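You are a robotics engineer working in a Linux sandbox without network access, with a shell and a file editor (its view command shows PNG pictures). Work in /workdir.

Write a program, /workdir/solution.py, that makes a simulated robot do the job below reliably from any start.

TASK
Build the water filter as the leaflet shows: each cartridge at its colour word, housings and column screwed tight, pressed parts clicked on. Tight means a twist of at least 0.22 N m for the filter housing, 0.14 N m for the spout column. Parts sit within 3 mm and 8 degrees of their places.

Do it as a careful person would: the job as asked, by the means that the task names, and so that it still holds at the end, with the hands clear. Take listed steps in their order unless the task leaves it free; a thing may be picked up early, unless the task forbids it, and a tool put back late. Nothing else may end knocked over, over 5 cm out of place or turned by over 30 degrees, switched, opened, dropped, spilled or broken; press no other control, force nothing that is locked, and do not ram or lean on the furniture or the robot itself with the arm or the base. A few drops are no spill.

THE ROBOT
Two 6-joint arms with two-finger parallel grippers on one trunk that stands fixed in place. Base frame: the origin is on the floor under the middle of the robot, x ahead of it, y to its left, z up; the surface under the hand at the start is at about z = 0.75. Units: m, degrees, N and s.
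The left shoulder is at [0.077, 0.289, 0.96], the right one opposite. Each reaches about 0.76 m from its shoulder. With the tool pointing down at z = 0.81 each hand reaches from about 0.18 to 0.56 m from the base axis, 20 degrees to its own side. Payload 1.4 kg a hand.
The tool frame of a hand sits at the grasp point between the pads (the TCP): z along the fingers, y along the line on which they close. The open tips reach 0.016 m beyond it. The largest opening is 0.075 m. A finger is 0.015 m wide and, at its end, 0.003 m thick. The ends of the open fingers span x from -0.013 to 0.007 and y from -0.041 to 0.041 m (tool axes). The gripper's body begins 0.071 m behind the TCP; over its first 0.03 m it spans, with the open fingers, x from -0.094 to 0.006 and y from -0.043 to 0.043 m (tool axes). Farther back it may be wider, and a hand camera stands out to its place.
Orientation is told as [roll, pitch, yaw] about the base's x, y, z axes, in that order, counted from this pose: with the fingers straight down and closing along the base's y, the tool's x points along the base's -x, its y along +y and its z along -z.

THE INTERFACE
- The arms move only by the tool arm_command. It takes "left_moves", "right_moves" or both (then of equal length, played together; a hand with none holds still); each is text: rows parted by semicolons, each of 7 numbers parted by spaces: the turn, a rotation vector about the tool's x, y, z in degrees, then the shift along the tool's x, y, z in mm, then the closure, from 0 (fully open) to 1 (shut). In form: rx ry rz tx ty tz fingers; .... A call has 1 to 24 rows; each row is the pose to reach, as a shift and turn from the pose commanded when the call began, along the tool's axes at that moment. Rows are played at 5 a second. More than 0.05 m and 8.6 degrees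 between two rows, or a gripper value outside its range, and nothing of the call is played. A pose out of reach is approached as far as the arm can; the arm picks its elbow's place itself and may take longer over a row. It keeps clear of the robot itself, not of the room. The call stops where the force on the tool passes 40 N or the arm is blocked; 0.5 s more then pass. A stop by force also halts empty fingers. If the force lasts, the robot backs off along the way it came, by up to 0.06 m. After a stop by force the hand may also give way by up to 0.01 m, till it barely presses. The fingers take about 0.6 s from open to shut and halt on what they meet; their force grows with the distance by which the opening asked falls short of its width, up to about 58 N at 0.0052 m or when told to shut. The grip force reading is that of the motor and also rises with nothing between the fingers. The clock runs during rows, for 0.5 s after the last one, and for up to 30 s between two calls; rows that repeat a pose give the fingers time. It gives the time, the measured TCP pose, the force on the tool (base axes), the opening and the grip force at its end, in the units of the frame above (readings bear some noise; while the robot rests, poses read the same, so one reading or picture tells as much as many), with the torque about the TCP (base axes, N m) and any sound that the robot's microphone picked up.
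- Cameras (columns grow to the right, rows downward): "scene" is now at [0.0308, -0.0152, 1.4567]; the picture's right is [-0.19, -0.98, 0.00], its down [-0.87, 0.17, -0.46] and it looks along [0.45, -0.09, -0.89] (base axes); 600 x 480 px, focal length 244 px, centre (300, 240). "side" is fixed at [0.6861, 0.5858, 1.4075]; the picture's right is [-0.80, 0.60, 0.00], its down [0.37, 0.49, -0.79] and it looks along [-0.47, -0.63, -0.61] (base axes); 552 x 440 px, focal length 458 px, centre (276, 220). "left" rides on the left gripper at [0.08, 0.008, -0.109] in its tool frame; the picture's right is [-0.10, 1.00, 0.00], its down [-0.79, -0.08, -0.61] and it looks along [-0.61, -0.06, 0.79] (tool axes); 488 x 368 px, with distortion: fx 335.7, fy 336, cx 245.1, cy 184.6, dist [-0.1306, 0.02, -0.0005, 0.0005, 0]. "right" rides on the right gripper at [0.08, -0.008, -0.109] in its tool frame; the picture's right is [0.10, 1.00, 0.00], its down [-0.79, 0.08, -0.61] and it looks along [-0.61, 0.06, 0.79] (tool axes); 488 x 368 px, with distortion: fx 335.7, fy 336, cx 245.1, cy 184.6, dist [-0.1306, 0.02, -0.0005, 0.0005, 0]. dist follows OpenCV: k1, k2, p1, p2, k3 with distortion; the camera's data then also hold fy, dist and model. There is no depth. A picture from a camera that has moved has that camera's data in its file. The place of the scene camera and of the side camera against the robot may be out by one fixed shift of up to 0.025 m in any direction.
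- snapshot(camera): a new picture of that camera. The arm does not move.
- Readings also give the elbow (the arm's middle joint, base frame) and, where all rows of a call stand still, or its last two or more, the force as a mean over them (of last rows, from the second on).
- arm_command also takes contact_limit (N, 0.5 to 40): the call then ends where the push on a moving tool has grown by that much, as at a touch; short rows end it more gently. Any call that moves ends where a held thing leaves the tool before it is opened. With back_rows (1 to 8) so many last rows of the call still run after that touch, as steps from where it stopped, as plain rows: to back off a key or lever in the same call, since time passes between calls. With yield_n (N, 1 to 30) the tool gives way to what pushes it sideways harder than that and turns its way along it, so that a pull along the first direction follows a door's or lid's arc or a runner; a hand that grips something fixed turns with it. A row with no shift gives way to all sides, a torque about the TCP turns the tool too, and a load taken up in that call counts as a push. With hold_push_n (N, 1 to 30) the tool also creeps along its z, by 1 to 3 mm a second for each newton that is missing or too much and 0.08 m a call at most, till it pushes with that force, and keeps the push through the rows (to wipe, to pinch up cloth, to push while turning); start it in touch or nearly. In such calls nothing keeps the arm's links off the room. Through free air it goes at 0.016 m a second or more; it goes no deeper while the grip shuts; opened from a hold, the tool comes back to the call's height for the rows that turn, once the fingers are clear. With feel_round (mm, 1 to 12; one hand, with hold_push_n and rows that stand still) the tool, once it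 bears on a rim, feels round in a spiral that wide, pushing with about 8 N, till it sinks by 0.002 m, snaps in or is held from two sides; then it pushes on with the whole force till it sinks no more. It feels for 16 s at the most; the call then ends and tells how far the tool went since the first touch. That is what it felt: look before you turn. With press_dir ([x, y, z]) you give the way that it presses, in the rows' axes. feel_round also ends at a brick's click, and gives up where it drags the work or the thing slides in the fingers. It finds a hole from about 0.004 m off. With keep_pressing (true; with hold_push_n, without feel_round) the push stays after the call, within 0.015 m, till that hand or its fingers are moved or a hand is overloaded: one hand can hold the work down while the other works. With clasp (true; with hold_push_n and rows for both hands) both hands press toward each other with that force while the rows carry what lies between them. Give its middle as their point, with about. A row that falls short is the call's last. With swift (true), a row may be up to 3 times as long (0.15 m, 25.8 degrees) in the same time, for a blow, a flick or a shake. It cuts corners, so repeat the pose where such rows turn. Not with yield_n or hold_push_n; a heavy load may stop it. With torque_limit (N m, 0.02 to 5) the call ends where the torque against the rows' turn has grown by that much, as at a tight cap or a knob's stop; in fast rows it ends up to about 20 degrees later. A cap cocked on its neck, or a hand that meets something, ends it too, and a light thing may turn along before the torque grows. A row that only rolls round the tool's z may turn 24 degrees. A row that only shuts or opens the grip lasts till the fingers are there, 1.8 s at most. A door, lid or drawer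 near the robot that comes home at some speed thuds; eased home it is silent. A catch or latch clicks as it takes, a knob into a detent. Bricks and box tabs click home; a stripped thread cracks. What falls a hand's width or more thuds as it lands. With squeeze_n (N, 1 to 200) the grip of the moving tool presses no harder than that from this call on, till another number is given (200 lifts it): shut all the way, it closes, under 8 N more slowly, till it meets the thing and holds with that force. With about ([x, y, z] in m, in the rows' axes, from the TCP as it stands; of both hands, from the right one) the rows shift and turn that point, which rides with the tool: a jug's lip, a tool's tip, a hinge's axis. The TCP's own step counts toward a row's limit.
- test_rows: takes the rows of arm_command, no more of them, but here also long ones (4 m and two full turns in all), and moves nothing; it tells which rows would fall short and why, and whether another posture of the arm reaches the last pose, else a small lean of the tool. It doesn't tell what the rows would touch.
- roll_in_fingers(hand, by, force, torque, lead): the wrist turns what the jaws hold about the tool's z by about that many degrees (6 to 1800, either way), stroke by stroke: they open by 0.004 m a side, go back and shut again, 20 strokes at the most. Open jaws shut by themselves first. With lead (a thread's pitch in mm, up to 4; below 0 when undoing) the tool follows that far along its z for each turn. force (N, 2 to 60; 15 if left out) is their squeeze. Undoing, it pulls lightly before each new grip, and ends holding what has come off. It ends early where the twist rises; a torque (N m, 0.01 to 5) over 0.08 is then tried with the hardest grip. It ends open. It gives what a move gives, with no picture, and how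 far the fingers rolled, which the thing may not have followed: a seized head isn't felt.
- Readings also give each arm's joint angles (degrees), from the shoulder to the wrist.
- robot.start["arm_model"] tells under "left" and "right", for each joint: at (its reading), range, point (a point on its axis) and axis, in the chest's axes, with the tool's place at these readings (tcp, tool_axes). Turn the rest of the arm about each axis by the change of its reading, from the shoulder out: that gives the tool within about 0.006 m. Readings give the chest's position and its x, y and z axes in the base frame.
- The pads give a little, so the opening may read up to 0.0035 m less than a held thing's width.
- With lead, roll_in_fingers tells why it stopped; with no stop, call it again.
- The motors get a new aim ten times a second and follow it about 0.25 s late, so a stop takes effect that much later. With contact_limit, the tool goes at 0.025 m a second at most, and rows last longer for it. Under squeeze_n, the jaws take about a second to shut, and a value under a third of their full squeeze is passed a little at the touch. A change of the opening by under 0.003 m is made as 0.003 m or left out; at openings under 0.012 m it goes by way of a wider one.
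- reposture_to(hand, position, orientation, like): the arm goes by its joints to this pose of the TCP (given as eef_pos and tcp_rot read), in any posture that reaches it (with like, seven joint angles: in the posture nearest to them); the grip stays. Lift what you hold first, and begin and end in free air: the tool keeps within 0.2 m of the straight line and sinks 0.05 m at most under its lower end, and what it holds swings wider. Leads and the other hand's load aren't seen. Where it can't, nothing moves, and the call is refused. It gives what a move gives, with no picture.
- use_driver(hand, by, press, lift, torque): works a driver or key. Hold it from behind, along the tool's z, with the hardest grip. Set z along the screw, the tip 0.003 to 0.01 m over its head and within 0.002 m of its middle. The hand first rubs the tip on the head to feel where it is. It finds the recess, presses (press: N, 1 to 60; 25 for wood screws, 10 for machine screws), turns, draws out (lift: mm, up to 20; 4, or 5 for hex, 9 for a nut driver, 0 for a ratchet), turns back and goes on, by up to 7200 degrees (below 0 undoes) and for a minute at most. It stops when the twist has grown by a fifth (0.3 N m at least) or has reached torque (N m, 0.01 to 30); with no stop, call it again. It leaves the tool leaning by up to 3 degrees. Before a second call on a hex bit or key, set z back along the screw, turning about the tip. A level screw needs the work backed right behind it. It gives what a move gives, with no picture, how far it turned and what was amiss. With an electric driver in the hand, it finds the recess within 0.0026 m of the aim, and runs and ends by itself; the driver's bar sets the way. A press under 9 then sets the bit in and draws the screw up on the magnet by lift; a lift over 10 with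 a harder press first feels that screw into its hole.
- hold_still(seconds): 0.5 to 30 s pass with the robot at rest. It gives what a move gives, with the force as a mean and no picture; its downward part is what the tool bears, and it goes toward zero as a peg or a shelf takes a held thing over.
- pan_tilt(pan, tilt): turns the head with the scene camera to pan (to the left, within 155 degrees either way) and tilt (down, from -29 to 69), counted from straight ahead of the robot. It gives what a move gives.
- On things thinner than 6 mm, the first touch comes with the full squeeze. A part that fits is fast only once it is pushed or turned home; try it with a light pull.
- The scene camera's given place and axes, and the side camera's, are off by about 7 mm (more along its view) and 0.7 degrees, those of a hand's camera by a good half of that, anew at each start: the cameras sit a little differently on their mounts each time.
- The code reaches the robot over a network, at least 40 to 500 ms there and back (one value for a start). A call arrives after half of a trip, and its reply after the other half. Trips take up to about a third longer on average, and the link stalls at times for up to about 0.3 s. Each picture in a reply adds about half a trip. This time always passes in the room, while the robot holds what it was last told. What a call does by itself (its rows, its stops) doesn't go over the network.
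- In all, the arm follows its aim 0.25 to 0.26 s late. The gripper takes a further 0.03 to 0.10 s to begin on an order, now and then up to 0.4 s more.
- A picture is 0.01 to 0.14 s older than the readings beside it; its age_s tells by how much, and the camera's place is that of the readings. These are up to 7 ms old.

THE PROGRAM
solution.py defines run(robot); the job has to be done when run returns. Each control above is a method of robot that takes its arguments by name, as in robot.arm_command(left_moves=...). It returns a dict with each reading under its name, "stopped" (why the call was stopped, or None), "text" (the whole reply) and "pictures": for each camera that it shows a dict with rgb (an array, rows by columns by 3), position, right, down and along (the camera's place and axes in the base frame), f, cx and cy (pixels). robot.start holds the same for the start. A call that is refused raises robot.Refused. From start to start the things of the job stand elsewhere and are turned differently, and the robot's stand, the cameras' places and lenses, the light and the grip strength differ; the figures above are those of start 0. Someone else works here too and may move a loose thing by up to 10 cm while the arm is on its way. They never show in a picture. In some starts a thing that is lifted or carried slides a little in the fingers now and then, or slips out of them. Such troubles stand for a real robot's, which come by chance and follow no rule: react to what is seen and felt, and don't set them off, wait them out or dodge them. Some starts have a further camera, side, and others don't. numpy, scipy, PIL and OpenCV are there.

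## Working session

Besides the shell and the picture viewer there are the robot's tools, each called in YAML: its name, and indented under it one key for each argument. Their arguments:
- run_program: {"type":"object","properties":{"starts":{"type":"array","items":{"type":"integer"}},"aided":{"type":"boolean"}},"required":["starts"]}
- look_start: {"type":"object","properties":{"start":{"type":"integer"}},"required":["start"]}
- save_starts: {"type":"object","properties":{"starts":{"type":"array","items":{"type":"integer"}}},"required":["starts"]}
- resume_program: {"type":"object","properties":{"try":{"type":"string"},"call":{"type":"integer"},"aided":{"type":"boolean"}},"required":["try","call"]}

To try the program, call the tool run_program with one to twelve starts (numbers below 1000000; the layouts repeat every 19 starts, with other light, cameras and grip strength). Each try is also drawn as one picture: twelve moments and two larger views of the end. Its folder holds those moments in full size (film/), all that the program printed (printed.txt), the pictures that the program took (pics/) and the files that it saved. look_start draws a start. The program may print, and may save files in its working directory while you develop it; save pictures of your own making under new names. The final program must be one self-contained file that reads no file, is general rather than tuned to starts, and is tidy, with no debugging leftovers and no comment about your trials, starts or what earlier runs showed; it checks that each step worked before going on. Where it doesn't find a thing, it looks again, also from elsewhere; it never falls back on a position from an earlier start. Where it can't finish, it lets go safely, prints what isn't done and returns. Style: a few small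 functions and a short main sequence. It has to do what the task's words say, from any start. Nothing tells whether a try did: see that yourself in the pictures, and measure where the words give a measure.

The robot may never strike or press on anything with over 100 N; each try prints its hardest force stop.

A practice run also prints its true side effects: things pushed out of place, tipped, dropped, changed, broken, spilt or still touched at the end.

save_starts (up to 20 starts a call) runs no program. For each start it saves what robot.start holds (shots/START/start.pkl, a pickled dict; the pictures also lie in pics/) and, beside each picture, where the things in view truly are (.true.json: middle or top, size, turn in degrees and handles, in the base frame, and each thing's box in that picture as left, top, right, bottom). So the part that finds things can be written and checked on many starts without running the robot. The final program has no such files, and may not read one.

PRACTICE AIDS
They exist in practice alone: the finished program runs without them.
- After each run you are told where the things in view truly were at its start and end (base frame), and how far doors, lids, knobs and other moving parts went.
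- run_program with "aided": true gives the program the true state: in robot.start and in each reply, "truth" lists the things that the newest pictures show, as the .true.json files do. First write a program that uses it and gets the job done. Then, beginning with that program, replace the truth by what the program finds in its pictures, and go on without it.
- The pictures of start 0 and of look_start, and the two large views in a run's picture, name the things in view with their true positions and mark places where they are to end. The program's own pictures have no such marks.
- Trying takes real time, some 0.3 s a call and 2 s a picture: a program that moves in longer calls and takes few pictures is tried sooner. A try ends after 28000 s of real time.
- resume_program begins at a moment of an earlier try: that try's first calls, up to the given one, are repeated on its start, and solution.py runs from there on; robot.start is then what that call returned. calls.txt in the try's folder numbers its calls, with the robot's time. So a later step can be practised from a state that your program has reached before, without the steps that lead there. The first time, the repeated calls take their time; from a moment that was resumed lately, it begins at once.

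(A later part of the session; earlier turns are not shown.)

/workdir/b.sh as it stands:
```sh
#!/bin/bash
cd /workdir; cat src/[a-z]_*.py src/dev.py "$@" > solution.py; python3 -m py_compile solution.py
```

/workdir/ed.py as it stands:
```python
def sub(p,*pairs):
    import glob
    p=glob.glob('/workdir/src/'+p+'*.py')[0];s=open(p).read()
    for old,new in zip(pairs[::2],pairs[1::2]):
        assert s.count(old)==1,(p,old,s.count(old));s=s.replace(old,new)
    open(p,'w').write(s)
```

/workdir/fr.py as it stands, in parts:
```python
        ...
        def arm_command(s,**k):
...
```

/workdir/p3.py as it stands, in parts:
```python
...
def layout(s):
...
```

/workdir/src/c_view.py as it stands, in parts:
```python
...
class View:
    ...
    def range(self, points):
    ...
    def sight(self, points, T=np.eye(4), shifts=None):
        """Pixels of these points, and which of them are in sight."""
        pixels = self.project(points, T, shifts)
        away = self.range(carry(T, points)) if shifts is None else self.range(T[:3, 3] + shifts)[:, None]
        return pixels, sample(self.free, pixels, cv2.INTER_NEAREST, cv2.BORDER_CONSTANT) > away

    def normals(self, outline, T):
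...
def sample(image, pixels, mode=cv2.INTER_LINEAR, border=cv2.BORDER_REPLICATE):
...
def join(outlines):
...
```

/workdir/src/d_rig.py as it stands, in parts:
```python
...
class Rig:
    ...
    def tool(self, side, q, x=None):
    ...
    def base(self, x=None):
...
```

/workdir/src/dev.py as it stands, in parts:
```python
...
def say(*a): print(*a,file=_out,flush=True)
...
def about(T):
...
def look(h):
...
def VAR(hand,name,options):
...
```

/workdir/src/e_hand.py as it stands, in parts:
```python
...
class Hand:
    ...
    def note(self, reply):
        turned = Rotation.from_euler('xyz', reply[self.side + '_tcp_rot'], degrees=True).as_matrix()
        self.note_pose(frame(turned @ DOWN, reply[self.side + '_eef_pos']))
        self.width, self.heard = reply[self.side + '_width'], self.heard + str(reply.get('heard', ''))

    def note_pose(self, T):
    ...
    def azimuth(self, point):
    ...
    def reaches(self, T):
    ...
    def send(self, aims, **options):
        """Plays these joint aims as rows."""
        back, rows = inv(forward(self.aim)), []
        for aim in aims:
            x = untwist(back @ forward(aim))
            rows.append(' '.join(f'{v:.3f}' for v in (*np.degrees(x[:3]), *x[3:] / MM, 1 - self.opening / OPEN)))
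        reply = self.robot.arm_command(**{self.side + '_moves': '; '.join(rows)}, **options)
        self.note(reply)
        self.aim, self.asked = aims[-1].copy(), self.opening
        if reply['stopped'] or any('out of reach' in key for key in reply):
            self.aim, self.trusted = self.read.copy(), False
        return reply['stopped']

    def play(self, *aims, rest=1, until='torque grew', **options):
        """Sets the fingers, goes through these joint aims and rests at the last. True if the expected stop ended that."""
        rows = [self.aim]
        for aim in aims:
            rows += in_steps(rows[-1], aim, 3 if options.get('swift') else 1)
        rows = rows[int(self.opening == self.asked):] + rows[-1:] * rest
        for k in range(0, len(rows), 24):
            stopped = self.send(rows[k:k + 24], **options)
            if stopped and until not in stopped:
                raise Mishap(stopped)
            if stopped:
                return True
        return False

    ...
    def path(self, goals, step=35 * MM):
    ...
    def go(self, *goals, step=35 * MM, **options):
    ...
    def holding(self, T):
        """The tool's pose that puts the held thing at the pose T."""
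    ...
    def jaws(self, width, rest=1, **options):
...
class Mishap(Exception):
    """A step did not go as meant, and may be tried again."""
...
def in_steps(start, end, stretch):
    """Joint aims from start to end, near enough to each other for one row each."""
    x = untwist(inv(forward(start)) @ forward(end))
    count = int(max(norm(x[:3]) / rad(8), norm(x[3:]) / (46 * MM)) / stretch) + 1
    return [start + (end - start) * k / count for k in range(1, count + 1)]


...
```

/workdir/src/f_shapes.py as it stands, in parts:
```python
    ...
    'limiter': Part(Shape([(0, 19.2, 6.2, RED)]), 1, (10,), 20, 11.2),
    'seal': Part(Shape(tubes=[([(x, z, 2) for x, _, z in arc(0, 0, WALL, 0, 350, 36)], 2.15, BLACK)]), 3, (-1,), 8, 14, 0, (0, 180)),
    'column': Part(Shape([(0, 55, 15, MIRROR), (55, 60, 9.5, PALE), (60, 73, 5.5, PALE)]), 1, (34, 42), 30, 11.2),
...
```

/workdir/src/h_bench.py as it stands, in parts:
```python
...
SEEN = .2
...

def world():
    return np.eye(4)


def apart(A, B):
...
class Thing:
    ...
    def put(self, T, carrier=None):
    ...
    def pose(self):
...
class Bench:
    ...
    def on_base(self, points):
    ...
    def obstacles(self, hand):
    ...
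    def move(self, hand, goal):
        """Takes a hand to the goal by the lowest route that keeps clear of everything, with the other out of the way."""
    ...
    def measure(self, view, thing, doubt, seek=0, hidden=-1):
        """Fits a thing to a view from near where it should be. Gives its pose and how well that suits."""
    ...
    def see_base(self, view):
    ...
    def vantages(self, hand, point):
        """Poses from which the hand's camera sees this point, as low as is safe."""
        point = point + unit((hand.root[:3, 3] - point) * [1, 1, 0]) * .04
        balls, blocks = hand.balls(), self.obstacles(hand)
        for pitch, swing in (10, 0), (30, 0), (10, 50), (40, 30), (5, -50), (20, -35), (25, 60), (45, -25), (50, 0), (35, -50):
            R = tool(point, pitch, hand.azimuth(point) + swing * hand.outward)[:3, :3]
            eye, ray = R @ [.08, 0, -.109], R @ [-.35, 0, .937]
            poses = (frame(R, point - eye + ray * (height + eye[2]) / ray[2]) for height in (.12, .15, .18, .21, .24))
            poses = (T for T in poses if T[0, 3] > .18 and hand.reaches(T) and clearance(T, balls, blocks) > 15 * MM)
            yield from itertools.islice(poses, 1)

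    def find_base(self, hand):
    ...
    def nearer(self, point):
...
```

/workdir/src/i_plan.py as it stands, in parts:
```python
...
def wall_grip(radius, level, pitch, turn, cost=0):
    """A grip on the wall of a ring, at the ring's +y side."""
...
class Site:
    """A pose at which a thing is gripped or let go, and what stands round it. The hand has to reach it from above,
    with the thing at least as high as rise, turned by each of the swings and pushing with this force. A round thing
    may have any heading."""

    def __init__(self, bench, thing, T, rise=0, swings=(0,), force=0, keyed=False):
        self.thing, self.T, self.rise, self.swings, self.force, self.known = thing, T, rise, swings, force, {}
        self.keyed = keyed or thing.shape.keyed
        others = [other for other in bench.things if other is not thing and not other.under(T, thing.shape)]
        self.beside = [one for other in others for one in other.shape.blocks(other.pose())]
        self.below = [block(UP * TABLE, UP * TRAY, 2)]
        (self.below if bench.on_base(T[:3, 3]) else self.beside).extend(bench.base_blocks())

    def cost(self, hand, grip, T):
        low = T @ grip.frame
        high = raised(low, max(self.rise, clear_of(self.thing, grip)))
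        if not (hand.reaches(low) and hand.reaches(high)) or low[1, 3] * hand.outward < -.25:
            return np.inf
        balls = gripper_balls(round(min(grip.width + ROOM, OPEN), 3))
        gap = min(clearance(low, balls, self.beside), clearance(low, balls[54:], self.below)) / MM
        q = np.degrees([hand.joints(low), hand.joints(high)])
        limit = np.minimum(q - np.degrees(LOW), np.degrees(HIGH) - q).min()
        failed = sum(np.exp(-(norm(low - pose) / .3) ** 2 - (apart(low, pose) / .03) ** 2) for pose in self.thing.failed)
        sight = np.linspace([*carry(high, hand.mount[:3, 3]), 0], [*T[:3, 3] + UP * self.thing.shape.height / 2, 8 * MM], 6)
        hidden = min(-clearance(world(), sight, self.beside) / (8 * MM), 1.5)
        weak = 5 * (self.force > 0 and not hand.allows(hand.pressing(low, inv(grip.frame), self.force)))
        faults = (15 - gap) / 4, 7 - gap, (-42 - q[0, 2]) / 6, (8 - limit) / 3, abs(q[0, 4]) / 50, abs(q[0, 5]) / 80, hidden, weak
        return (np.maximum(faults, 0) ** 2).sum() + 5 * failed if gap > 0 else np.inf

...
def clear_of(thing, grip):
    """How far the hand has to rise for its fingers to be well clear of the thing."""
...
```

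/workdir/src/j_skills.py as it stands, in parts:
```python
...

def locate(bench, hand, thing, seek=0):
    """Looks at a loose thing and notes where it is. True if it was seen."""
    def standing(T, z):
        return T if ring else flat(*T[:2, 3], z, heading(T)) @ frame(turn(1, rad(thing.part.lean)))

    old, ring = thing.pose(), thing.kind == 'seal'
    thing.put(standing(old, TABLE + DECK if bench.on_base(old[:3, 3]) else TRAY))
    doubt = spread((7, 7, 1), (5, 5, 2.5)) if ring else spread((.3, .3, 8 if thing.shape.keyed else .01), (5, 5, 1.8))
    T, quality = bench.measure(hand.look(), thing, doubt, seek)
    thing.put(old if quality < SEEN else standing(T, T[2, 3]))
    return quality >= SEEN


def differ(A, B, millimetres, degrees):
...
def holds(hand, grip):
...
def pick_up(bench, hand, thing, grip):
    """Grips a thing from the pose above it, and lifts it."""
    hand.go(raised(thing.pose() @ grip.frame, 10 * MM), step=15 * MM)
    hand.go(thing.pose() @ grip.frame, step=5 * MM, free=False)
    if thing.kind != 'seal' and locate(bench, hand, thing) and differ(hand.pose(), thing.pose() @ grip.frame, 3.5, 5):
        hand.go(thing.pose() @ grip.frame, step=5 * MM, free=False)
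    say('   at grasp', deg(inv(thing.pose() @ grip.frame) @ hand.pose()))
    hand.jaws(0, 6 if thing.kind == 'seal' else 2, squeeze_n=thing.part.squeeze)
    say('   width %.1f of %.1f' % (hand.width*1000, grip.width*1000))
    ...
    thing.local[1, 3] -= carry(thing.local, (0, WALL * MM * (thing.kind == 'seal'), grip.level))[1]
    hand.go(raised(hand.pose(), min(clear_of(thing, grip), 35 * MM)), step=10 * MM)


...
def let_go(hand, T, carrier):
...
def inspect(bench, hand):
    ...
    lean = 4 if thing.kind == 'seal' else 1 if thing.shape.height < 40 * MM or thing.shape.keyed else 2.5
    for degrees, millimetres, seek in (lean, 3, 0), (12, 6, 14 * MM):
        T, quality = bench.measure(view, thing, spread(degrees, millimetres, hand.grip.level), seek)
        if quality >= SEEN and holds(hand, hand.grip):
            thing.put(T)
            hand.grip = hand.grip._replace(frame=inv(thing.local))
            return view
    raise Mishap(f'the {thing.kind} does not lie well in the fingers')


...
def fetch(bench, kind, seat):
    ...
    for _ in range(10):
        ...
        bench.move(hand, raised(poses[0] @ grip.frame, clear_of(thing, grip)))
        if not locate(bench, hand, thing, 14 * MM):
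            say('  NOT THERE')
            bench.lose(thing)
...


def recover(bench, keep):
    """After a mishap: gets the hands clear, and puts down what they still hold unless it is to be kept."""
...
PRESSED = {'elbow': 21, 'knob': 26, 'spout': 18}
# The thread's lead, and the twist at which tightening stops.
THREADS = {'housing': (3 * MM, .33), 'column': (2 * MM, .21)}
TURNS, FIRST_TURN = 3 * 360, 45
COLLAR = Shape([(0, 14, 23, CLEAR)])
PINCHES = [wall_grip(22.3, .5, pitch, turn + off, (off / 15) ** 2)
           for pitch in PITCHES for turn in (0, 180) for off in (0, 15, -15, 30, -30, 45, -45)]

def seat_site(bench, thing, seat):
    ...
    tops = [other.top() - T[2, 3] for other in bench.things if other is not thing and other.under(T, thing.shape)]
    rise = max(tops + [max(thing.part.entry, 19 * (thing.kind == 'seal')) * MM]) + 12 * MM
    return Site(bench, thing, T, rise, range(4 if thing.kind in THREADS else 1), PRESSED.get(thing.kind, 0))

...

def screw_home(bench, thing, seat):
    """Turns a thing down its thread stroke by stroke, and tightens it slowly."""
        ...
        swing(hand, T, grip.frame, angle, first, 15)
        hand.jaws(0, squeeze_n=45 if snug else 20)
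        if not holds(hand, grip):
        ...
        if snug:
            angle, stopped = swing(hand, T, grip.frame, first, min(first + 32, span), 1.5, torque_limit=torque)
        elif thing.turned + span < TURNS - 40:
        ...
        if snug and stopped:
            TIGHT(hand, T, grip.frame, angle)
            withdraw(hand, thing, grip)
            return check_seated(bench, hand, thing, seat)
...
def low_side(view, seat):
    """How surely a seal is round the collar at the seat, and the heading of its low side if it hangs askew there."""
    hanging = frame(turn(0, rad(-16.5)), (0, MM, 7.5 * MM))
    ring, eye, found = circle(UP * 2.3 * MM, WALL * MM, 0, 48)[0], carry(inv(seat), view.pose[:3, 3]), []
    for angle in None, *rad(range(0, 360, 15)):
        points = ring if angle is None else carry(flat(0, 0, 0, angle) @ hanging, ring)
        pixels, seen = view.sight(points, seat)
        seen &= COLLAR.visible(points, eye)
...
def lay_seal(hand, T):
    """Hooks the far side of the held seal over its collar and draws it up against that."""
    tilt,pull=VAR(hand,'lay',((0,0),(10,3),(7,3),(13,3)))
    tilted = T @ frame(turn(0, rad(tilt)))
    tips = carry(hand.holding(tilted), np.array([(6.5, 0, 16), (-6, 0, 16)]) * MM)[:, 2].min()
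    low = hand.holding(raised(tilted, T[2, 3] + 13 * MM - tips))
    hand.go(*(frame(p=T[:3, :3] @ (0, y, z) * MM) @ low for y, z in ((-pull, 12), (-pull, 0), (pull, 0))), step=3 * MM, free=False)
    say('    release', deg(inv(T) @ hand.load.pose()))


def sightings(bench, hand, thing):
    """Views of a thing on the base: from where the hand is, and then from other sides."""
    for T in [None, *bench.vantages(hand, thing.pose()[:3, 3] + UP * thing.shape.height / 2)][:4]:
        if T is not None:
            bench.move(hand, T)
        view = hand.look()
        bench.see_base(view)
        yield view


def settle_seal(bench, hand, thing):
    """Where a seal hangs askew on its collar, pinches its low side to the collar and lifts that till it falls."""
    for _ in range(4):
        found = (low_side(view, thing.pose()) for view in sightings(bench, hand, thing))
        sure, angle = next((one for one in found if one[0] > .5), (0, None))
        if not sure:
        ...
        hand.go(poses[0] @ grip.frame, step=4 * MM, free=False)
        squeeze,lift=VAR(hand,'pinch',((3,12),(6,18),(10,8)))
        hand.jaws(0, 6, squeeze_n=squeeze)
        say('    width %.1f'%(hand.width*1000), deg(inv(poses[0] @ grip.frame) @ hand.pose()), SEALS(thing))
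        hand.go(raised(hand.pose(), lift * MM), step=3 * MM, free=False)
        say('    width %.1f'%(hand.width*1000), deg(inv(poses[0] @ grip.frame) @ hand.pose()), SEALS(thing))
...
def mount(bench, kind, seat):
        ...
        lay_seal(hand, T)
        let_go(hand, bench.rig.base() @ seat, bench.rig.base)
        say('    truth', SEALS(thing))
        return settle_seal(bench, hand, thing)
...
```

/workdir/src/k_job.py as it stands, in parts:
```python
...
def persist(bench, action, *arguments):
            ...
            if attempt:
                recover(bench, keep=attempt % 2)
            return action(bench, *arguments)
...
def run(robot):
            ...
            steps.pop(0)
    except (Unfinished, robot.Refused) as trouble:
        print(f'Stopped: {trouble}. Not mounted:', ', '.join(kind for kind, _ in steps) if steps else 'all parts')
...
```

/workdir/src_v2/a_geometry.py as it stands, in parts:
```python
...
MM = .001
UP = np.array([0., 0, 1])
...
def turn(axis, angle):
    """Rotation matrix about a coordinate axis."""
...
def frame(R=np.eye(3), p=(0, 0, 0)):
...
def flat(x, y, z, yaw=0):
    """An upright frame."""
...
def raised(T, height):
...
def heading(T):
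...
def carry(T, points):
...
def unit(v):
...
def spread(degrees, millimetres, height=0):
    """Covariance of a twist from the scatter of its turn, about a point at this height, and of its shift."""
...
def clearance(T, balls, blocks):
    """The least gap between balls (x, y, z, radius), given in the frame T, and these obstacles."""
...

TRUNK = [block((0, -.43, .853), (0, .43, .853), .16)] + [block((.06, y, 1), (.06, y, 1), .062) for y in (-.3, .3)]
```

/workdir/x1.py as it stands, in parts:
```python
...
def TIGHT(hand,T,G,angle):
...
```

```bash
cd /workdir && cp -r src src_v3 && cat > /tmp/e1.py <<'E'
import sys;sys.path.insert(0,'/workdir')
from ed import sub
sub('a_', '''for y in (-.3, .3)]
''','''for y in (-.3, .3)]


def behind_trunk(eye, points):
    """Whether the front edge of the trunk's slab hides these points from the eye."""
    edge, way = [.165, 0, .845] - eye, points - eye
    return (edge[0] > 0) & (edge[0] * way[..., 2] < edge[2] * way[..., 0])
''')
sub('c_', '''        away = self.range(carry(T, points)) if shifts is None else self.range(T[:3, 3] + shifts)[:, None]
        return pixels, sample(self.free, pixels, cv2.INTER_NEAREST, cv2.BORDER_CONSTANT) > away
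''','''        places = carry(T, points) if shifts is None else (T[:3, 3] + shifts)[:, None]
        free = sample(self.free, pixels, cv2.INTER_NEAREST, cv2.BORDER_CONSTANT) > self.range(places)
        return pixels, free & ~behind_trunk(self.pose[:3, 3], places)
''')
sub('e_', '''        self.width, self.heard = reply[self.side + '_width'], self.heard + str(reply.get('heard', ''))
''','''        self.width, self.torque = reply[self.side + '_width'], reply[self.side + '_ft_torque'][2]
        self.heard += str(reply.get('heard', ''))
''','''        reply = self.robot.arm_command(**{self.side + '_moves': '; '.join(rows)}, **options)
''','''        try:
            reply = self.robot.arm_command(**{self.side + '_moves': '; '.join(rows)}, **options)
        except self.robot.Refused as refusal:
            raise Mishap(refusal)
''','''        rows = [self.aim]
        for aim in aims:
            rows += in_steps(rows[-1], aim, 3 if options.get('swift') else 1)
        rows = rows[int(self.opening == self.asked):] + rows[-1:] * rest
        for k in range(0, len(rows), 24):
            stopped = self.send(rows[k:k + 24], **options)
''','''        rows, stretch = [self.aim], 3 if options.get('swift') else 1
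        for aim in aims:
            rows += in_steps(rows[-1], aim, stretch)
        rows = rows[int(self.opening == self.asked):] + rows[-1:] * rest
        while rows:
            rows[:1] = in_steps(self.aim, rows[0], stretch)
            stopped, rows = self.send(rows[:24], **options), rows[24:]
''','''    count = int(max(norm(x[:3]) / rad(8), norm(x[3:]) / (46 * MM)) / stretch) + 1
    return [start + (end - start) * k / count for k in range(1, count + 1)]
''','''    if max(norm(x[:3]) / rad(8.4), norm(x[3:]) / (49 * MM)) < stretch and abs(end - start).max() < 1:
        return [end]
    return in_steps(start, (start + end) / 2, stretch) + in_steps((start + end) / 2, end, stretch)
''')
sub('f_', "3, (-1,), 8, 14, 0, (0, 180)),", "3, (0,), 8, 5, 14, (0, 180)),")
sub('h_', '''        point = point + unit((hand.root[:3, 3] - point) * [1, 1, 0]) * .04
        balls, blocks = hand.balls(), self.obstacles(hand)
        for pitch, swing in (10, 0), (30, 0), (10, 50), (40, 30), (5, -50), (20, -35), (25, 60), (45, -25), (50, 0), (35, -50):
            R = tool(point, pitch, hand.azimuth(point) + swing * hand.outward)[:3, :3]
            eye, ray = R @ [.08, 0, -.109], R @ [-.35, 0, .937]
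            poses = (frame(R, point - eye + ray * (height + eye[2]) / ray[2]) for height in (.12, .15, .18, .21, .24))
            poses = (T for T in poses if T[0, 3] > .18 and hand.reaches(T) and clearance(T, balls, blocks) > 15 * MM)
            yield from itertools.islice(poses, 1)
''','''        middle = point + unit((hand.root[:3, 3] - point) * [1, 1, 0]) * min(.04, max(point[0] - .25, 0))
        balls, blocks = hand.balls(), self.obstacles(hand)
        for pitch, swing in LOOKS:
            R = tool(middle, pitch, hand.azimuth(middle) + swing * hand.outward)[:3, :3]
            eye, ray = R @ [.08, 0, -.109], R @ [-.35, 0, .937]
            poses = (frame(R, middle - eye + ray * (height + eye[2]) / ray[2]) for height in (.12, .15, .18, .21, .24))
            poses = (T for T in poses if not behind_trunk(T[:3, 3] + eye, point - [.02, 0, 0]) and hand.reaches(T)
                     and clearance(T, balls, blocks) > 15 * MM)
            yield from itertools.islice(poses, 1)
''','''

def world():''','''# Pitches, and swings away from the arm's own heading, from which a hand looks at a point.
LOOKS = ((10, 0), (30, 0), (10, 50), (40, 30), (5, -50), (20, -35), (25, 60), (45, -25), (50, 0), (35, -50),
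         (-10, 25), (0, 90), (0, -90), (-20, -30), (-25, 0))


def world():''')
sub('i_', '''        hidden = min(-clearance(world(), sight, self.beside) / (8 * MM), 1.5)
''','''        hidden = 2.5 if behind_trunk(sight[0, :3], T[:3, 3] - [.01, 0, 0]) else min(-clearance(world(), sight, self.beside) / (8 * MM), 1.5)
        rails = self.on_rails * 4 * (abs(low[1, 1]) - .3)
''','''        faults = (15 - gap) / 4, 7 - gap, (-42 - q[0, 2]) / 6, (8 - limit) / 3, abs(q[0, 4]) / 50, abs(q[0, 5]) / 80, hidden, weak
''','''        faults = ((15 - gap) / 4, 7 - gap, (-41 - q[0, 2]) / 5, (8 - limit) / 3, abs(q[0, 4]) / 50, abs(q[0, 5]) / 80,
                  hidden, weak, rails)
''','''        self.keyed = keyed or thing.shape.keyed
''','''        self.keyed = keyed or thing.shape.keyed
        self.on_rails = thing.kind == 'seal' and not bench.on_base(T[:3, 3])
''','''A round thing
    may have any heading."""''','''A round thing
    may have any heading. Seals lie on rails that run from front to back, and the fingers have to miss those."""''')
sub('j_', '''def locate(bench, hand, thing, seek=0):
    """Looks at a loose thing and notes where it is. True if it was seen."""
''','''def sightings(bench, hand, thing):
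    """Views of a thing: from where the hand is, and then from other sides."""
    middle = thing.pose()[:3, 3] + UP * thing.shape.height / 2
    for T in itertools.chain([None], itertools.islice(bench.vantages(hand, middle), 3)):
        if T is not None:
            bench.move(hand, T)
        view = hand.look()
        if bench.on_base(middle):
            bench.see_base(view)
        yield view


def locate(bench, view, thing, seek=0):
    """Notes where the view shows a loose thing. True if it does."""
''','''    T, quality = bench.measure(hand.look(), thing, doubt, seek)
    thing.put(old if quality < SEEN else standing(T, T[2, 3]))
    return quality >= SEEN
''','''    T, quality = bench.measure(view, thing, doubt, seek)
    seen = quality >= (.33 if thing.kind in ('column', 'strainer', 'elbow', 'seal') else SEEN)
    thing.put(standing(T, T[2, 3]) if seen else old)
    return seen
''','''    """Grips a thing from the pose above it, and lifts it."""
''','''    """Grips a thing from above, and lifts it."""
    if apart(hand.pose(), thing.pose() @ grip.frame) > 12 * MM or differ(hand.pose(), thing.pose() @ grip.frame, 200, 15):
        bench.move(hand, raised(thing.pose() @ grip.frame, clear_of(thing, grip)))
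''','locate(bench, hand, thing) and','locate(bench, hand.look(), thing) and',
'''    hand.go(raised(hand.pose(), min(clear_of(thing, grip), 35 * MM)), step=10 * MM)
''','''    lifted = raised(hand.pose(), 35 * MM)
    hand.go(lifted, step=10 * MM)
    say('   lag %.1f' % ((lifted[2,3]-hand.pose()[2,3])*1000))
    if thing.kind == 'seal' and lifted[2, 3] - hand.pose()[2, 3] > 8 * MM:
        hand.go(raised(lifted, -35 * MM), step=3 * MM, free=False)
        thing.failed.append(hand.pose())
        let_go(hand, thing.pose(), world)
        raise Mishap('the tray came up with the seal')
''','''    for degrees, millimetres, seek in (lean, 3, 0), (12, 6, 14 * MM):
        T, quality = bench.measure(view, thing, spread(degrees, millimetres, hand.grip.level), seek)
        if quality >= SEEN and holds(hand, hand.grip):
            thing.put(T)
            hand.grip = hand.grip._replace(frame=inv(thing.local))
            return view
    raise Mishap(f'the {thing.kind} does not lie well in the fingers')
''','''    kept = bench.measure(view, thing, spread(lean, 3, hand.grip.level))
    slid = bench.measure(view, thing, spread(12, 6, hand.grip.level), 14 * MM)
    T, quality = slid if slid[1] > 1.35 * kept[1] or kept[1] < SEEN else kept
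    if quality < SEEN or not holds(hand, hand.grip):
        raise Mishap(f'the {thing.kind} does not lie well in the fingers')
    thing.put(T)
    hand.grip = hand.grip._replace(frame=inv(thing.local))
    return view
''','''        if not locate(bench, hand, thing, 14 * MM):
''','''        if not any(locate(bench, view, thing, 14 * MM) for view in sightings(bench, hand, thing)):
''','''# The thread's lead, and the twist at which tightening stops.
THREADS = {'housing': (3 * MM, .33), 'column': (2 * MM, .21)}''','''# The thread's lead, and the twist to tighten it to, as read with the joints' friction in it.
THREADS = {'housing': (3 * MM, .5), 'column': (2 * MM, .42)}''',
'''PINCHES = [wall_grip(22.3, .5, pitch, turn + off, (off / 15) ** 2)
''','''ASKEW = frame(turn(0, rad(-16.5)), (0, MM, 7.5 * MM)), frame(turn(0, rad(-22)), (0, 3 * MM, 8.5 * MM))
PINCHES = [wall_grip(24, .5, pitch, turn + off, (off / 15) ** 2)._replace(width=8 * MM)
''','max(tops + [max(thing.part.entry, 19 * (thing.kind == \'seal\')) * MM])','max(tops + [thing.part.entry * MM])',
'''def screw_home(''','''def tighten(hand, T, G, first, last, torque):
    """Turns on in small steps till the twist at rest is this high. Gives the angle reached, and whether it is."""
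    for aim in np.arange(first + 2, last + 1, 2):
        angle, _ = swing(hand, T, G, aim - 1, aim, rest=2)
        say('      static %.0f %.1f'%(aim-first,angle-first), hand.torque, hand.heard)
        if hand.torque >= torque:
            break
    return angle, hand.torque >= torque


def screw_home(''','squeeze_n=45 if snug else 20','squeeze_n=58 if snug else 20',
'''swing(hand, T, grip.frame, first, min(first + 32, span), 1.5, torque_limit=torque)''','''tighten(hand, T, grip.frame, first, min(first + 32, span), torque)''',
'''            TIGHT(hand, T, grip.frame, angle)
''','',
'''    hanging = frame(turn(0, rad(-16.5)), (0, MM, 7.5 * MM))
''','','''    for angle in None, *rad(range(0, 360, 15)):
        points = ring if angle is None else carry(flat(0, 0, 0, angle) @ hanging, ring)
''','''    for angle, askew in (None, None), *itertools.product(rad(range(0, 360, 15)), ASKEW):
        points = ring if angle is None else carry(flat(0, 0, 0, angle) @ askew, ring)
''','''    """Hooks the far side of the held seal over its collar and draws it up against that."""
    tilt,pull=VAR(hand,'lay',((0,0),(10,3),(7,3),(13,3)))
    tilted = T @ frame(turn(0, rad(tilt)))
    tips = carry(hand.holding(tilted), np.array([(6.5, 0, 16), (-6, 0, 16)]) * MM)[:, 2].min()
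    low = hand.holding(raised(tilted, T[2, 3] + 13 * MM - tips))
    hand.go(*(frame(p=T[:3, :3] @ (0, y, z) * MM) @ low for y, z in ((-pull, 12), (-pull, 0), (pull, 0))), step=3 * MM, free=False)
''','''    """Lowers the held seal over its collar till the fingertips are at the rim."""
    tips = carry(hand.holding(T), np.array([(6.5, 0, 16), (-6, 0, 16)]) * MM)[:, 2].min()
    low = hand.holding(raised(T, T[2, 3] - MM - tips))
    hand.go(raised(low, 12 * MM), low, step=3 * MM, free=False)
''','''def sightings(bench, hand, thing):
    """Views of a thing on the base: from where the hand is, and then from other sides."""
    for T in [None, *bench.vantages(hand, thing.pose()[:3, 3] + UP * thing.shape.height / 2)][:4]:
        if T is not None:
            bench.move(hand, T)
        view = hand.look()
        bench.see_base(view)
        yield view


''','','''        squeeze,lift=VAR(hand,'pinch',((3,12),(6,18),(10,8)))
        hand.jaws(0, 6, squeeze_n=squeeze)
''','''        hand.jaws(0, 6, squeeze_n=3)
''','''lift * MM), step=3 * MM, free=False)''','''26 * MM), step=3 * MM, free=False, until='left the tool')''',
'''        let_go(hand, bench.rig.base() @ seat, bench.rig.base)
        say('    truth\'''','''        let_go(hand, raised(bench.rig.base() @ seat, -thing.part.seat * MM), bench.rig.base)
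        say('    truth\'''')
sub('k_','''                recover(bench, keep=attempt % 2)''','''                recover(bench, keep=attempt % 2 or arguments[:1] == ('spout',))''','except (Unfinished, robot.Refused) as','except Unfinished as')
E
python3 /tmp/e1.py && ./b.sh && cat > t14.py <<'E'
from p3 import *
for s in (11,0,5):
    b=layout(s)
    for t in b.things:
        if t.pose()[0,3]<.27:
            p=t.pose()[:3,3]+UP*t.shape.height/2;h=b.nearer(p)
            print(s,t.kind,(p*1000).round(),[(about(T),(T[:3,3]*1000).round()) for T in b.vantages(h,p)][:4])
E
python3 t14.py; time python3 p3.py 11 0 5 7
```

```text
11 white cartridge [268. 252. 808.] [('p10 y-13', array([223., 262., 928.])), ('p10 y37', array([228., 239., 928.])), ('p5 y-63', array([243., 271., 928.])), ('p20 y-48', array([214., 296., 928.]))]
11 cap [175. 344. 761.] [('p0 y111', array([177., 339., 881.])), ('p-20 y-9', array([210., 338., 881.])), ('p-25 y21', array([218., 361., 881.]))]
11 black cartridge [266. 162. 808.] [('p10 y-34', array([230., 186., 928.])), ('p30 y-34', array([119., 260., 988.])), ('p10 y16', array([226., 163., 928.])), ('p40 y-4', array([116., 180., 928.]))]
11 cap [173. 255. 761.] [('p0 y-112', array([175., 260., 881.])), ('p-20 y-52', array([195., 227., 881.])), ('p-25 y-22', array([216., 238., 881.]))]
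11 cap [171. 165. 761.] [('p5 y-101', array([174., 181., 881.])), ('p0 y-141', array([175., 169., 881.])), ('p-20 y-81', array([177., 130., 881.])), ('p-25 y-51', array([200., 129., 881.]))]
11 elbow [ 220. -300.  772.] [('p10 y-50', array([ 202., -279.,  892.])), ('p5 y50', array([ 209., -313.,  892.])), ('p25 y-60', array([ 185., -240.,  893.])), ('p-10 y-25', array([ 234., -306.,  892.]))]
11 strainer [ 205. -235.  764.] [('p5 y74', array([ 201., -251.,  884.])), ('p-10 y-1', array([ 220., -235.,  884.])), ('p0 y-66', array([ 203., -230.,  884.])), ('p0 y114', array([ 207., -240.,  884.]))]
11 knob [ 209. -369.  763.] [('p10 y-75', array([ 202., -342.,  883.])), ('p25 y-85', array([ 203., -300.,  883.])), ('p-10 y-50', array([ 219., -381.,  883.])), ('p0 y-115', array([ 211., -364.,  883.]))]
0 cap [205. 295. 761.] [('p5 y-52', array([195., 308., 881.])), ('p-10 y23', array([219., 301., 881.])), ('p0 y88', array([205., 289., 881.])), ('p0 y-92', array([205., 301., 881.]))]
0 cap [205. 205. 761.] [('p5 y-83', array([203., 221., 881.])), ('p20 y-68', array([185., 255., 881.])), ('p-10 y-8', array([220., 203., 881.])), ('p0 y57', array([202., 200., 881.]))]
0 cap [205. 115. 761.] [('p5 y-102', array([208., 131., 881.])), ('p20 y-87', array([202., 169., 881.])), ('p35 y-102', array([228., 222., 881.])), ('p-10 y-27', array([219., 108., 881.]))]
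0 elbow [ 227. -345.  772.] [('p10 y-15', array([ 183., -333.,  922.])), ('p10 y-65', array([ 215., -320.,  892.])), ('p5 y35', array([ 214., -354.,  892.])), ('p25 y-75', array([ 209., -278.,  893.]))]
0 strainer [ 212. -280.  764.] [('p5 y57', array([ 203., -294.,  884.])), ('p-10 y-18', array([ 227., -285.,  884.])), ('p0 y-83', array([ 211., -275.,  884.])), ('p0 y97', array([ 213., -285.,  884.]))]
0 knob [ 216. -414.  763.] [('p10 y-86', array([ 214., -386.,  883.])), ('p5 y14', array([ 200., -418.,  883.])), ('p25 y-96', array([ 223., -345.,  883.])), ('p-10 y-61', array([ 223., -427.,  883.]))]
5 cap [210. 398. 761.] [('p10 y83', array([207., 370., 881.])), ('p25 y93', array([214., 329., 881.])), ('p-10 y58', array([218., 411., 881.])), ('p0 y123', array([213., 393., 881.]))]
5 cap [205. 308. 761.] [('p5 y-47', array([194., 320., 881.])), ('p-10 y28', array([218., 315., 881.])), ('p0 y93', array([205., 302., 881.])), ('p0 y-87', array([205., 314., 881.]))]
5 cap [201. 218. 761.] [('p5 y-80', array([198., 234., 881.])), ('p-10 y-5', array([216., 217., 881.])), ('p0 y60', array([198., 213., 881.])), ('p0 y-120', array([204., 223., 881.]))]
5 elbow [ 220. -250.  772.] [('p10 y17', array([ 176., -264.,  922.])), ('p10 y-33', array([ 196., -235.,  892.])), ('p5 y67', array([ 214., -265.,  892.])), ('p20 y52', array([ 187., -293.,  892.]))]
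5 strainer [ 205. -185.  764.] [('p5 y88', array([ 205., -201.,  884.])), ('p20 y73', array([ 190., -237.,  884.])), ('p35 y88', array([ 202., -294.,  884.])), ('p-10 y13', array([ 220., -181.,  884.]))]
5 knob [ 209. -319.  763.] [('p10 y-57', array([ 194., -296.,  883.])), ('p5 y43', array([ 197., -330.,  883.])), ('p25 y-67', array([ 182., -255.,  883.])), ('p-10 y-32', array([ 222., -327.,  883.]))]
S11 17s sea r l0 p10y29 c1 (1 p27); sea r l0 p10y39 c1 (0 p20); sea r l0 p20y47 c1 (0 p20); ora l l50 p20y-53 c0; bla r l50 p20y39 c0; whi l l50 p20y-39 c0; cap r l4 p-10y-31 c9; cap RELAY l l4 p-20y11 c16 l l4 p10y-47 c0; cap l l4 p-20y-129 c11; hou r l69 p27y59 c0 [r l118 p10y99 140]; hou l l69 p27y-32 c0 [r l118 p10y109 140]; hou l l69 p20y-39 c0 [l l118 p10y31 140]; str r l10 p-20y125 c4; lim l l10 p41y-42 c2; elb RELAY r l14 p-10y125 c15 r l22 p-10y165 c6; col r l34 p34y26 c3 [r l42 p34y61 100]; kno RELAY r l5 p0y-3 c16 r l8 p48y77 c9; spo r l46 p20y0 c1
S0 13s sea r l0 p10y22 c1 (1 p10); sea r l0 p10y34 c1 (0 p20); sea r l0 p20y43 c0 (0 p20); ora l l50 p34y-56 c1; bla l l50 p20y-51 c0; whi l l50 p20y-44 c0; cap r l4 p0y22 c1; cap r l4 p34y34 c2; cap l l4 p-10y-134 c4; hou r l69 p27y37 c0 [r l118 p10y92 140]; hou l l69 p27y-36 c0 [r l118 p10y104 140]; hou l l69 p20y-44 c0 [l l118 p20y26 140]; str r l10 p-20y135 c5; lim r l10 p41y34 c2; elb RELAY r l14 p10y65 c13 l l14 p-10y-165 c6; col r l42 p34y34 c2 [r l42 p34y64 120]; kno r l8 p48y84 c15; spo r l46 p20y0 c0
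S5 9s sea r l0 p10y50 c1 (0 p20); sea r l0 p10y42 c1 (0 p20); sea r l0 p20y36 c1 (1 p20); whi l l50 p20y-52 c0; bla l l50 p20y-43 c0; ora l l50 p20y-37 c0; cap r l4 p41y50 c2; cap l l4 p0y-133 c3; cap RELAY l l4 p0y61 c8 l l4 p20y-37 c1; hou l l69 p20y-37 c0 [r l118 p10y120 140]; hou l l69 p27y17 c1 [l l118 p20y27 140]; hou l l118 p34y-22 c5 [r l118 p41y106 140]; str r l10 p-20y-37 c4; lim r l10 p41y62 c2; elb RELAY r l14 p-10y0 c12 l l22 p10y-87 c3; col r l34 p41y92 c3 [r l42 p34y122 90]; kno r l5 p-20y-61 c5; spo r l46 p20y93 c1
S7 10s sea r l0 p27y8 c1 (4 p41); sea r l0 p34y17 c2 (3 p41); sea r l0 p41y25 c6 (5 p34); ora r l82 p62y8 c8; bla r l50 p27y17 c0; whi r l50 p41y10 c1; cap r l4 p20y8 c0; cap r l4 p27y17 c0; cap l l4 p48y-35 c2; hou r l69 p48y38 c3 [r l118 p41y68 120]; hou RELAY l l69 p27y-28 c12 r l118 p41y32 c6 [r l118 p48y77 120]; hou l l69 p55y-20 c4 [r l118 p55y65 100]; str r l10 p41y23 c1; lim r l10 p41y-1 c1; elb r l14 p41y1 c2; col r l34 p41y29 c2 [r l42 p55y64 120]; kno r l5 p41y7 c1; spo r l46 p20y1 c0
real	0m49.444s
user	0m49.583s
sys	0m0.040s
```

```bash
cd /workdir && cat > /tmp/e2.py <<'E'
import sys;sys.path.insert(0,'/workdir')
from ed import sub
sub('j_','''    lifted = raised(hand.pose(), 35 * MM)
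''','''    gripped = hand.pose()
    lifted = raised(gripped, min(clear_of(thing, grip), 35 * MM))
''','hand.go(raised(lifted, -35 * MM), step','hand.go(gripped, step','> 8 * MM:\n        hand.go(gr','> 7.5 * MM:\n        hand.go(gr')
E
python3 /tmp/e2.py && ./b.sh; python3 -m pyflakes solution.py 2>/dev/null | head
```

```text
(no output)
```

run_program:
  starts: [106,102,100,111,107,97]
  aided: true

```text
start 106: the program ran to its end; ended at 607 s after 320 calls; force stops 0; side effects: none; picture: runs/025_start106/film.png
truly, at the start (base frame, m): filter base middle [0.35, -0.04, 0.776], turned -90.0 degrees; housing seal middle [0.425, -0.246, 0.764], turned -168.0 degrees; sediment cartridge middle [0.268, 0.252, 0.808], turned -91.0 degrees; cartridge cap middle [0.175, 0.344, 0.761], turned -91.0 degrees; housing seal middle [0.405, -0.335, 0.763], turned -90.0 degrees; carbon cartridge middle [0.266, 0.162, 0.808], turned -91.0 degrees; cartridge cap middle [0.173, 0.255, 0.761], turned -91.0 degrees; housing seal middle [0.438, -0.418, 0.764], turned 46.0 degrees; mineral cartridge middle [0.27, 0.342, 0.808], turned -91.0 degrees; cartridge cap middle [0.171, 0.165, 0.761], turned -91.0 degrees; inlet strainer middle [0.205, -0.235, 0.764], turned -90.0 degrees; flow limiter middle [0.3, -0.235, 0.764], turned -90.0 degrees; filter housing middle [0.487, 0.331, 0.816], turned -117.0 degrees; filter housing middle [0.368, 0.25, 0.82], turned -91.0 degrees; filter housing middle [0.366, 0.16, 0.82], turned -91.0 degrees; inlet elbow middle [0.213, -0.3, 0.772], turned -90.0 degrees
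truly, at the end (base frame, m): filter base middle [0.35, -0.04, 0.776], turned -90.0 degrees; housing seal middle [0.373, -0.122, 0.782], turned 163.0 degrees; sediment cartridge middle [0.372, 0.041, 0.834], turned -148.0 degrees; cartridge cap middle [0.175, 0.344, 0.761], turned -91.0 degrees; housing seal middle [0.373, -0.04, 0.782], turned 21.0 degrees; carbon cartridge middle [0.373, -0.041, 0.834], turned -105.0 degrees; cartridge cap middle [0.173, 0.255, 0.761], turned -91.0 degrees; housing seal middle [0.373, 0.042, 0.782], turned 158.0 degrees; mineral cartridge middle [0.373, -0.122, 0.834], turned -157.0 degrees; cartridge cap middle [0.171, 0.165, 0.761], turned -91.0 degrees; inlet strainer middle [0.205, -0.235, 0.764], turned -90.0 degrees; flow limiter middle [0.3, -0.235, 0.764], turned -90.0 degrees; filter housing middle [0.487, 0.331, 0.816], turned -117.0 degrees; filter housing middle [0.368, 0.25, 0.82], turned -91.0 degrees; filter housing middle [0.366, 0.16, 0.82], turned -91.0 degrees; inlet elbow middle [0.213, -0.3, 0.772], turned -90.0 degrees
Stopped: the fingers missed the cap. Not mounted: cap, cap, cap, housing, housing, housing, strainer, limiter, elbow, column, knob, spout

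start 102: the program ran to its end; ended at 1227 s after 618 calls; force stops 0; side effects: none; picture: runs/025_start102/film.png
truly, at the start (base frame, m): filter base middle [0.552, -0.147, 0.776], turned -89.0 degrees; housing seal middle [0.623, -0.35, 0.762], turned 33.0 degrees; sediment cartridge middle [0.492, 0.163, 0.808], turned -95.0 degrees; cartridge cap middle [0.406, 0.262, 0.761], turned -95.0 degrees; housing seal middle [0.605, -0.435, 0.763], turned -90.0 degrees; carbon cartridge middle [0.484, 0.074, 0.808], turned -95.0 degrees; cartridge cap middle [0.398, 0.172, 0.761], turned -95.0 degrees; housing seal middle [0.645, -0.523, 0.764], turned 17.0 degrees; mineral cartridge middle [0.501, 0.253, 0.808], turned -95.0 degrees; cartridge cap middle [0.389, 0.083, 0.761], turned -95.0 degrees; inlet strainer middle [0.405, -0.335, 0.764], turned -90.0 degrees; flow limiter middle [0.5, -0.335, 0.764], turned -90.0 degrees; filter housing middle [0.712, 0.237, 0.816], turned 32.0 degrees; filter housing middle [0.592, 0.222, 0.82], turned -106.0 degrees; filter housing middle [0.583, 0.064, 0.82], turned -95.0 degrees; inlet elbow middle [0.413, -0.4, 0.772], turned -90.0 degrees
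truly, at the end (base frame, m): filter base middle [0.548, -0.145, 0.776], turned -90.0 degrees; housing seal middle [0.571, -0.145, 0.782], turned 113.0 degrees; sediment cartridge middle [0.571, -0.063, 0.834], turned -138.0 degrees; cartridge cap middle [0.572, -0.064, 0.887], turned -126.0 degrees; housing seal middle [0.57, -0.227, 0.782], turned -4.0 degrees; carbon cartridge middle [0.57, -0.145, 0.834], turned -119.0 degrees; cartridge cap middle [0.569, -0.145, 0.887], turned -133.0 degrees; housing seal middle [0.57, -0.063, 0.782], turned 109.0 degrees; mineral cartridge middle [0.571, -0.226, 0.834], turned -156.0 degrees; cartridge cap middle [0.571, -0.226, 0.887], turned -123.0 degrees; inlet strainer middle [0.402, -0.336, 0.764], turned -92.0 degrees; flow limiter middle [0.496, -0.335, 0.764], turned -90.0 degrees; filter housing middle [0.571, -0.063, 0.86], turned -13.0 degrees; filter housing middle [0.571, -0.145, 0.851], turned -160.0 degrees; filter housing middle [0.571, -0.227, 0.851], turned -119.0 degrees; inlet elbow middle [0.41, -0.401, 0.772], turned -90.0 degrees
Stopped: the housing was not seen on its thread. Not mounted: housing, strainer, limiter, elbow, column, knob, spout

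start 100: the program ran to its end; ended at 1957 s after 1038 calls; force stops 0; side effects: none; picture: runs/025_start100/film.png
truly, at the start (base frame, m): filter base middle [0.387, -0.032, 0.776], turned 3.0 degrees; housing seal middle [0.378, -0.204, 0.76], turned 30.0 degrees; sediment cartridge middle [0.3, 0.303, 0.808], turned -93.0 degrees; cartridge cap middle [0.21, 0.398, 0.761], turned -93.0 degrees; housing seal middle [0.405, -0.285, 0.763], turned -90.0 degrees; carbon cartridge middle [0.296, 0.213, 0.808], turned -93.0 degrees; cartridge cap middle [0.205, 0.308, 0.761], turned -93.0 degrees; housing seal middle [0.405, -0.375, 0.763], turned -90.0 degrees; mineral cartridge middle [0.305, 0.393, 0.808], turned -93.0 degrees; cartridge cap middle [0.201, 0.218, 0.761], turned -93.0 degrees; inlet strainer middle [0.205, -0.185, 0.764], turned -90.0 degrees; flow limiter middle [0.3, -0.185, 0.764], turned -90.0 degrees; filter housing middle [0.428, 0.479, 0.816], turned -66.0 degrees; filter housing middle [0.4, 0.298, 0.82], turned -93.0 degrees; filter housing middle [0.395, 0.208, 0.82], turned -93.0 degrees; inlet elbow middle [0.213, -0.25, 0.772], turned -90.0 degrees
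truly, at the end (base frame, m): filter base middle [0.384, -0.027, 0.776], turned 3.0 degrees; housing seal middle [0.301, -0.008, 0.782], turned 0.0 degrees; sediment cartridge middle [0.3, -0.008, 0.834], turned -144.0 degrees; cartridge cap middle [0.465, 0.001, 0.887], turned 106.0 degrees; housing seal middle [0.383, -0.004, 0.782], turned 23.0 degrees; carbon cartridge middle [0.383, -0.004, 0.834], turned -115.0 degrees; cartridge cap middle [0.383, -0.005, 0.887], turned -62.0 degrees; housing seal middle [0.465, 0.0, 0.782], turned 13.0 degrees; mineral cartridge middle [0.465, 0.001, 0.834], turned -167.0 degrees; cartridge cap middle [0.3, -0.007, 0.887], turned -54.0 degrees; flow limiter middle [0.427, -0.066, 0.79], turned 25.0 degrees; filter housing middle [0.465, 0.001, 0.851], turned -177.0 degrees; filter housing middle [0.383, -0.004, 0.851], turned -84.0 degrees; filter housing middle [0.301, -0.008, 0.851], turned 178.0 degrees; inlet elbow middle [0.346, -0.077, 0.799], turned 3.0 degrees; spout column middle [0.427, -0.065, 0.817], turned -4.0 degrees
Stopped: the spout did not click. Not mounted: spout

start 111: the program ran to its end; ended at 1220 s after 652 calls; force stops 0; side effects: none; picture: runs/025_start111/film.png
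truly, at the start (base frame, m): filter base middle [0.462, -0.044, 0.776], turned -88.0 degrees; housing seal middle [0.505, -0.245, 0.763], turned -90.0 degrees; sediment cartridge middle [0.393, 0.251, 0.808], turned -2.0 degrees; cartridge cap middle [0.3, 0.159, 0.761], turned -2.0 degrees; housing seal middle [0.495, -0.332, 0.763], turned 86.0 degrees; carbon cartridge middle [0.483, 0.248, 0.808], turned -2.0 degrees; cartridge cap middle [0.39, 0.156, 0.761], turned -2.0 degrees; housing seal middle [0.474, -0.431, 0.761], turned -176.0 degrees; mineral cartridge middle [0.303, 0.254, 0.808], turned -2.0 degrees; cartridge cap middle [0.48, 0.153, 0.761], turned -2.0 degrees; inlet strainer middle [0.305, -0.235, 0.764], turned -90.0 degrees; flow limiter middle [0.4, -0.235, 0.764], turned -90.0 degrees; filter housing middle [0.307, 0.354, 0.82], turned -2.0 degrees; filter housing middle [0.625, 0.292, 0.816], turned 99.0 degrees; filter housing middle [0.487, 0.348, 0.82], turned -2.0 degrees; inlet elbow middle [0.313, -0.3, 0.772], turned -90.0 degrees
truly, at the end (base frame, m): filter base middle [0.461, -0.044, 0.776], turned -89.0 degrees; housing seal middle [0.486, -0.126, 0.782], turned -9.0 degrees; sediment cartridge middle [0.482, 0.039, 0.834], turned -24.0 degrees; cartridge cap middle [0.466, 0.095, 0.763], turned 11.0 degrees; housing seal middle [0.484, -0.044, 0.782], turned -159.0 degrees; carbon cartridge middle [0.483, -0.043, 0.834], turned -33.0 degrees; cartridge cap middle [0.622, 0.145, 0.762], turned 68.0 degrees; housing seal middle [0.482, 0.038, 0.782], turned -62.0 degrees; mineral cartridge middle [0.487, -0.125, 0.834], turned -46.0 degrees; cartridge cap middle [0.487, -0.126, 0.887], turned -28.0 degrees; inlet strainer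 middle [0.305, -0.235, 0.764], turned -90.0 degrees; flow limiter middle [0.4, -0.235, 0.764], turned -90.0 degrees; filter housing middle [0.559, 0.356, 0.785], turned -129.0 degrees; filter housing middle [0.486, -0.126, 0.851], turned 60.0 degrees; filter housing middle [0.484, -0.044, 0.851], turned -47.0 degrees; inlet elbow middle [0.313, -0.3, 0.772], turned -90.0 degrees
Stopped: no housing was found. Not mounted: housing, strainer, limiter, elbow, column, knob, spout

start 107: the program ran to its end; ended at 963 s after 505 calls; force stops 0; side effects: none; picture: runs/025_start107/film.png
truly, at the start (base frame, m): filter base middle [0.455, -0.044, 0.776], turned -90.0 degrees; housing seal middle [0.461, -0.219, 0.761], turned 163.0 degrees; sediment cartridge middle [0.424, 0.25, 0.808], turned -90.0 degrees; cartridge cap middle [0.329, 0.34, 0.761], turned -90.0 degrees; housing seal middle [0.521, -0.334, 0.763], turned 119.0 degrees; carbon cartridge middle [0.425, 0.16, 0.808], turned -90.0 degrees; cartridge cap middle [0.329, 0.25, 0.761], turned -90.0 degrees; housing seal middle [0.48, -0.428, 0.762], turned -9.0 degrees; mineral cartridge middle [0.424, 0.34, 0.808], turned -90.0 degrees; cartridge cap middle [0.33, 0.16, 0.761], turned -90.0 degrees; inlet strainer middle [0.305, -0.235, 0.764], turned -90.0 degrees; flow limiter middle [0.4, -0.235, 0.764], turned -90.0 degrees; filter housing middle [0.461, 0.484, 0.816], turned 84.0 degrees; filter housing middle [0.524, 0.251, 0.82], turned -90.0 degrees; filter housing middle [0.525, 0.161, 0.82], turned -90.0 degrees; inlet elbow middle [0.313, -0.3, 0.772], turned -90.0 degrees
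truly, at the end (base frame, m): filter base middle [0.454, -0.043, 0.776], turned -89.0 degrees; housing seal middle [0.477, -0.125, 0.782], turned 104.0 degrees; sediment cartridge middle [0.384, 0.312, 0.773], turned -172.0 degrees; cartridge cap middle [0.328, 0.34, 0.761], turned -90.0 degrees; housing seal middle [0.477, -0.043, 0.782], turned 87.0 degrees; carbon cartridge middle [0.478, -0.043, 0.834], turned -164.0 degrees; cartridge cap middle [0.33, 0.25, 0.761], turned -90.0 degrees; housing seal middle [0.477, 0.039, 0.782], turned 96.0 degrees; mineral cartridge middle [0.479, -0.125, 0.834], turned -143.0 degrees; cartridge cap middle [0.33, 0.16, 0.761], turned -90.0 degrees; inlet strainer middle [0.305, -0.235, 0.764], turned -90.0 degrees; flow limiter middle [0.4, -0.235, 0.764], turned -90.0 degrees; filter housing middle [0.461, 0.484, 0.816], turned 84.0 degrees; filter housing middle [0.525, 0.251, 0.82], turned -90.0 degrees; filter housing middle [0.525, 0.161, 0.82], turned -90.0 degrees; inlet elbow middle [0.313, -0.3, 0.772], turned -90.0 degrees
Stopped: no white cartridge was found. Not mounted: white cartridge, cap, cap, cap, housing, housing, housing, strainer, limiter, elbow, column, knob, spout

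start 97: the program ran to its end; ended at 1404 s after 737 calls; force stops 0; side effects: none; picture: runs/025_start97/film.png
truly, at the start (base frame, m): filter base middle [0.5, -0.14, 0.776], turned -90.0 degrees; housing seal middle [0.555, -0.345, 0.763], turned -90.0 degrees; sediment cartridge middle [0.45, 0.155, 0.808], turned -90.0 degrees; cartridge cap middle [0.355, 0.245, 0.761], turned -90.0 degrees; housing seal middle [0.555, -0.435, 0.763], turned -90.0 degrees; carbon cartridge middle [0.45, 0.065, 0.808], turned -90.0 degrees; cartridge cap middle [0.355, 0.155, 0.761], turned -90.0 degrees; housing seal middle [0.545, -0.55, 0.761], turned -75.0 degrees; mineral cartridge middle [0.45, 0.245, 0.808], turned -90.0 degrees; cartridge cap middle [0.355, 0.065, 0.761], turned -90.0 degrees; inlet strainer middle [0.355, -0.335, 0.764], turned -90.0 degrees; flow limiter middle [0.45, -0.335, 0.764], turned -90.0 degrees; filter housing middle [0.527, 0.238, 0.82], turned -117.0 degrees; filter housing middle [0.658, 0.18, 0.816], turned 36.0 degrees; filter housing middle [0.55, 0.065, 0.82], turned -90.0 degrees; inlet elbow middle [0.363, -0.4, 0.772], turned -90.0 degrees
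truly, at the end (base frame, m): filter base middle [0.5, -0.14, 0.776], turned -91.0 degrees; housing seal middle [0.522, -0.222, 0.782], turned -20.0 degrees; sediment cartridge middle [0.524, -0.059, 0.834], turned -109.0 degrees; cartridge cap middle [0.524, -0.059, 0.887], turned -119.0 degrees; housing seal middle [0.523, -0.14, 0.782], turned 8.0 degrees; carbon cartridge middle [0.523, -0.14, 0.834], turned -111.0 degrees; cartridge cap middle [0.524, -0.14, 0.887], turned -128.0 degrees; housing seal middle [0.524, -0.059, 0.782], turned 16.0 degrees; mineral cartridge middle [0.522, -0.222, 0.834], turned -107.0 degrees; cartridge cap middle [0.522, -0.221, 0.887], turned -103.0 degrees; filter housing middle [0.524, -0.058, 0.851], turned -142.0 degrees; filter housing middle [0.523, -0.14, 0.851], turned -6.0 degrees; filter housing middle [0.522, -0.222, 0.851], turned -98.0 degrees; inlet elbow middle [0.453, -0.098, 0.799], turned -91.0 degrees; spout column middle [0.459, -0.18, 0.817], turned -137.0 degrees; swivel spout middle [0.43, -0.176, 0.885], turned -98.0 degrees
```

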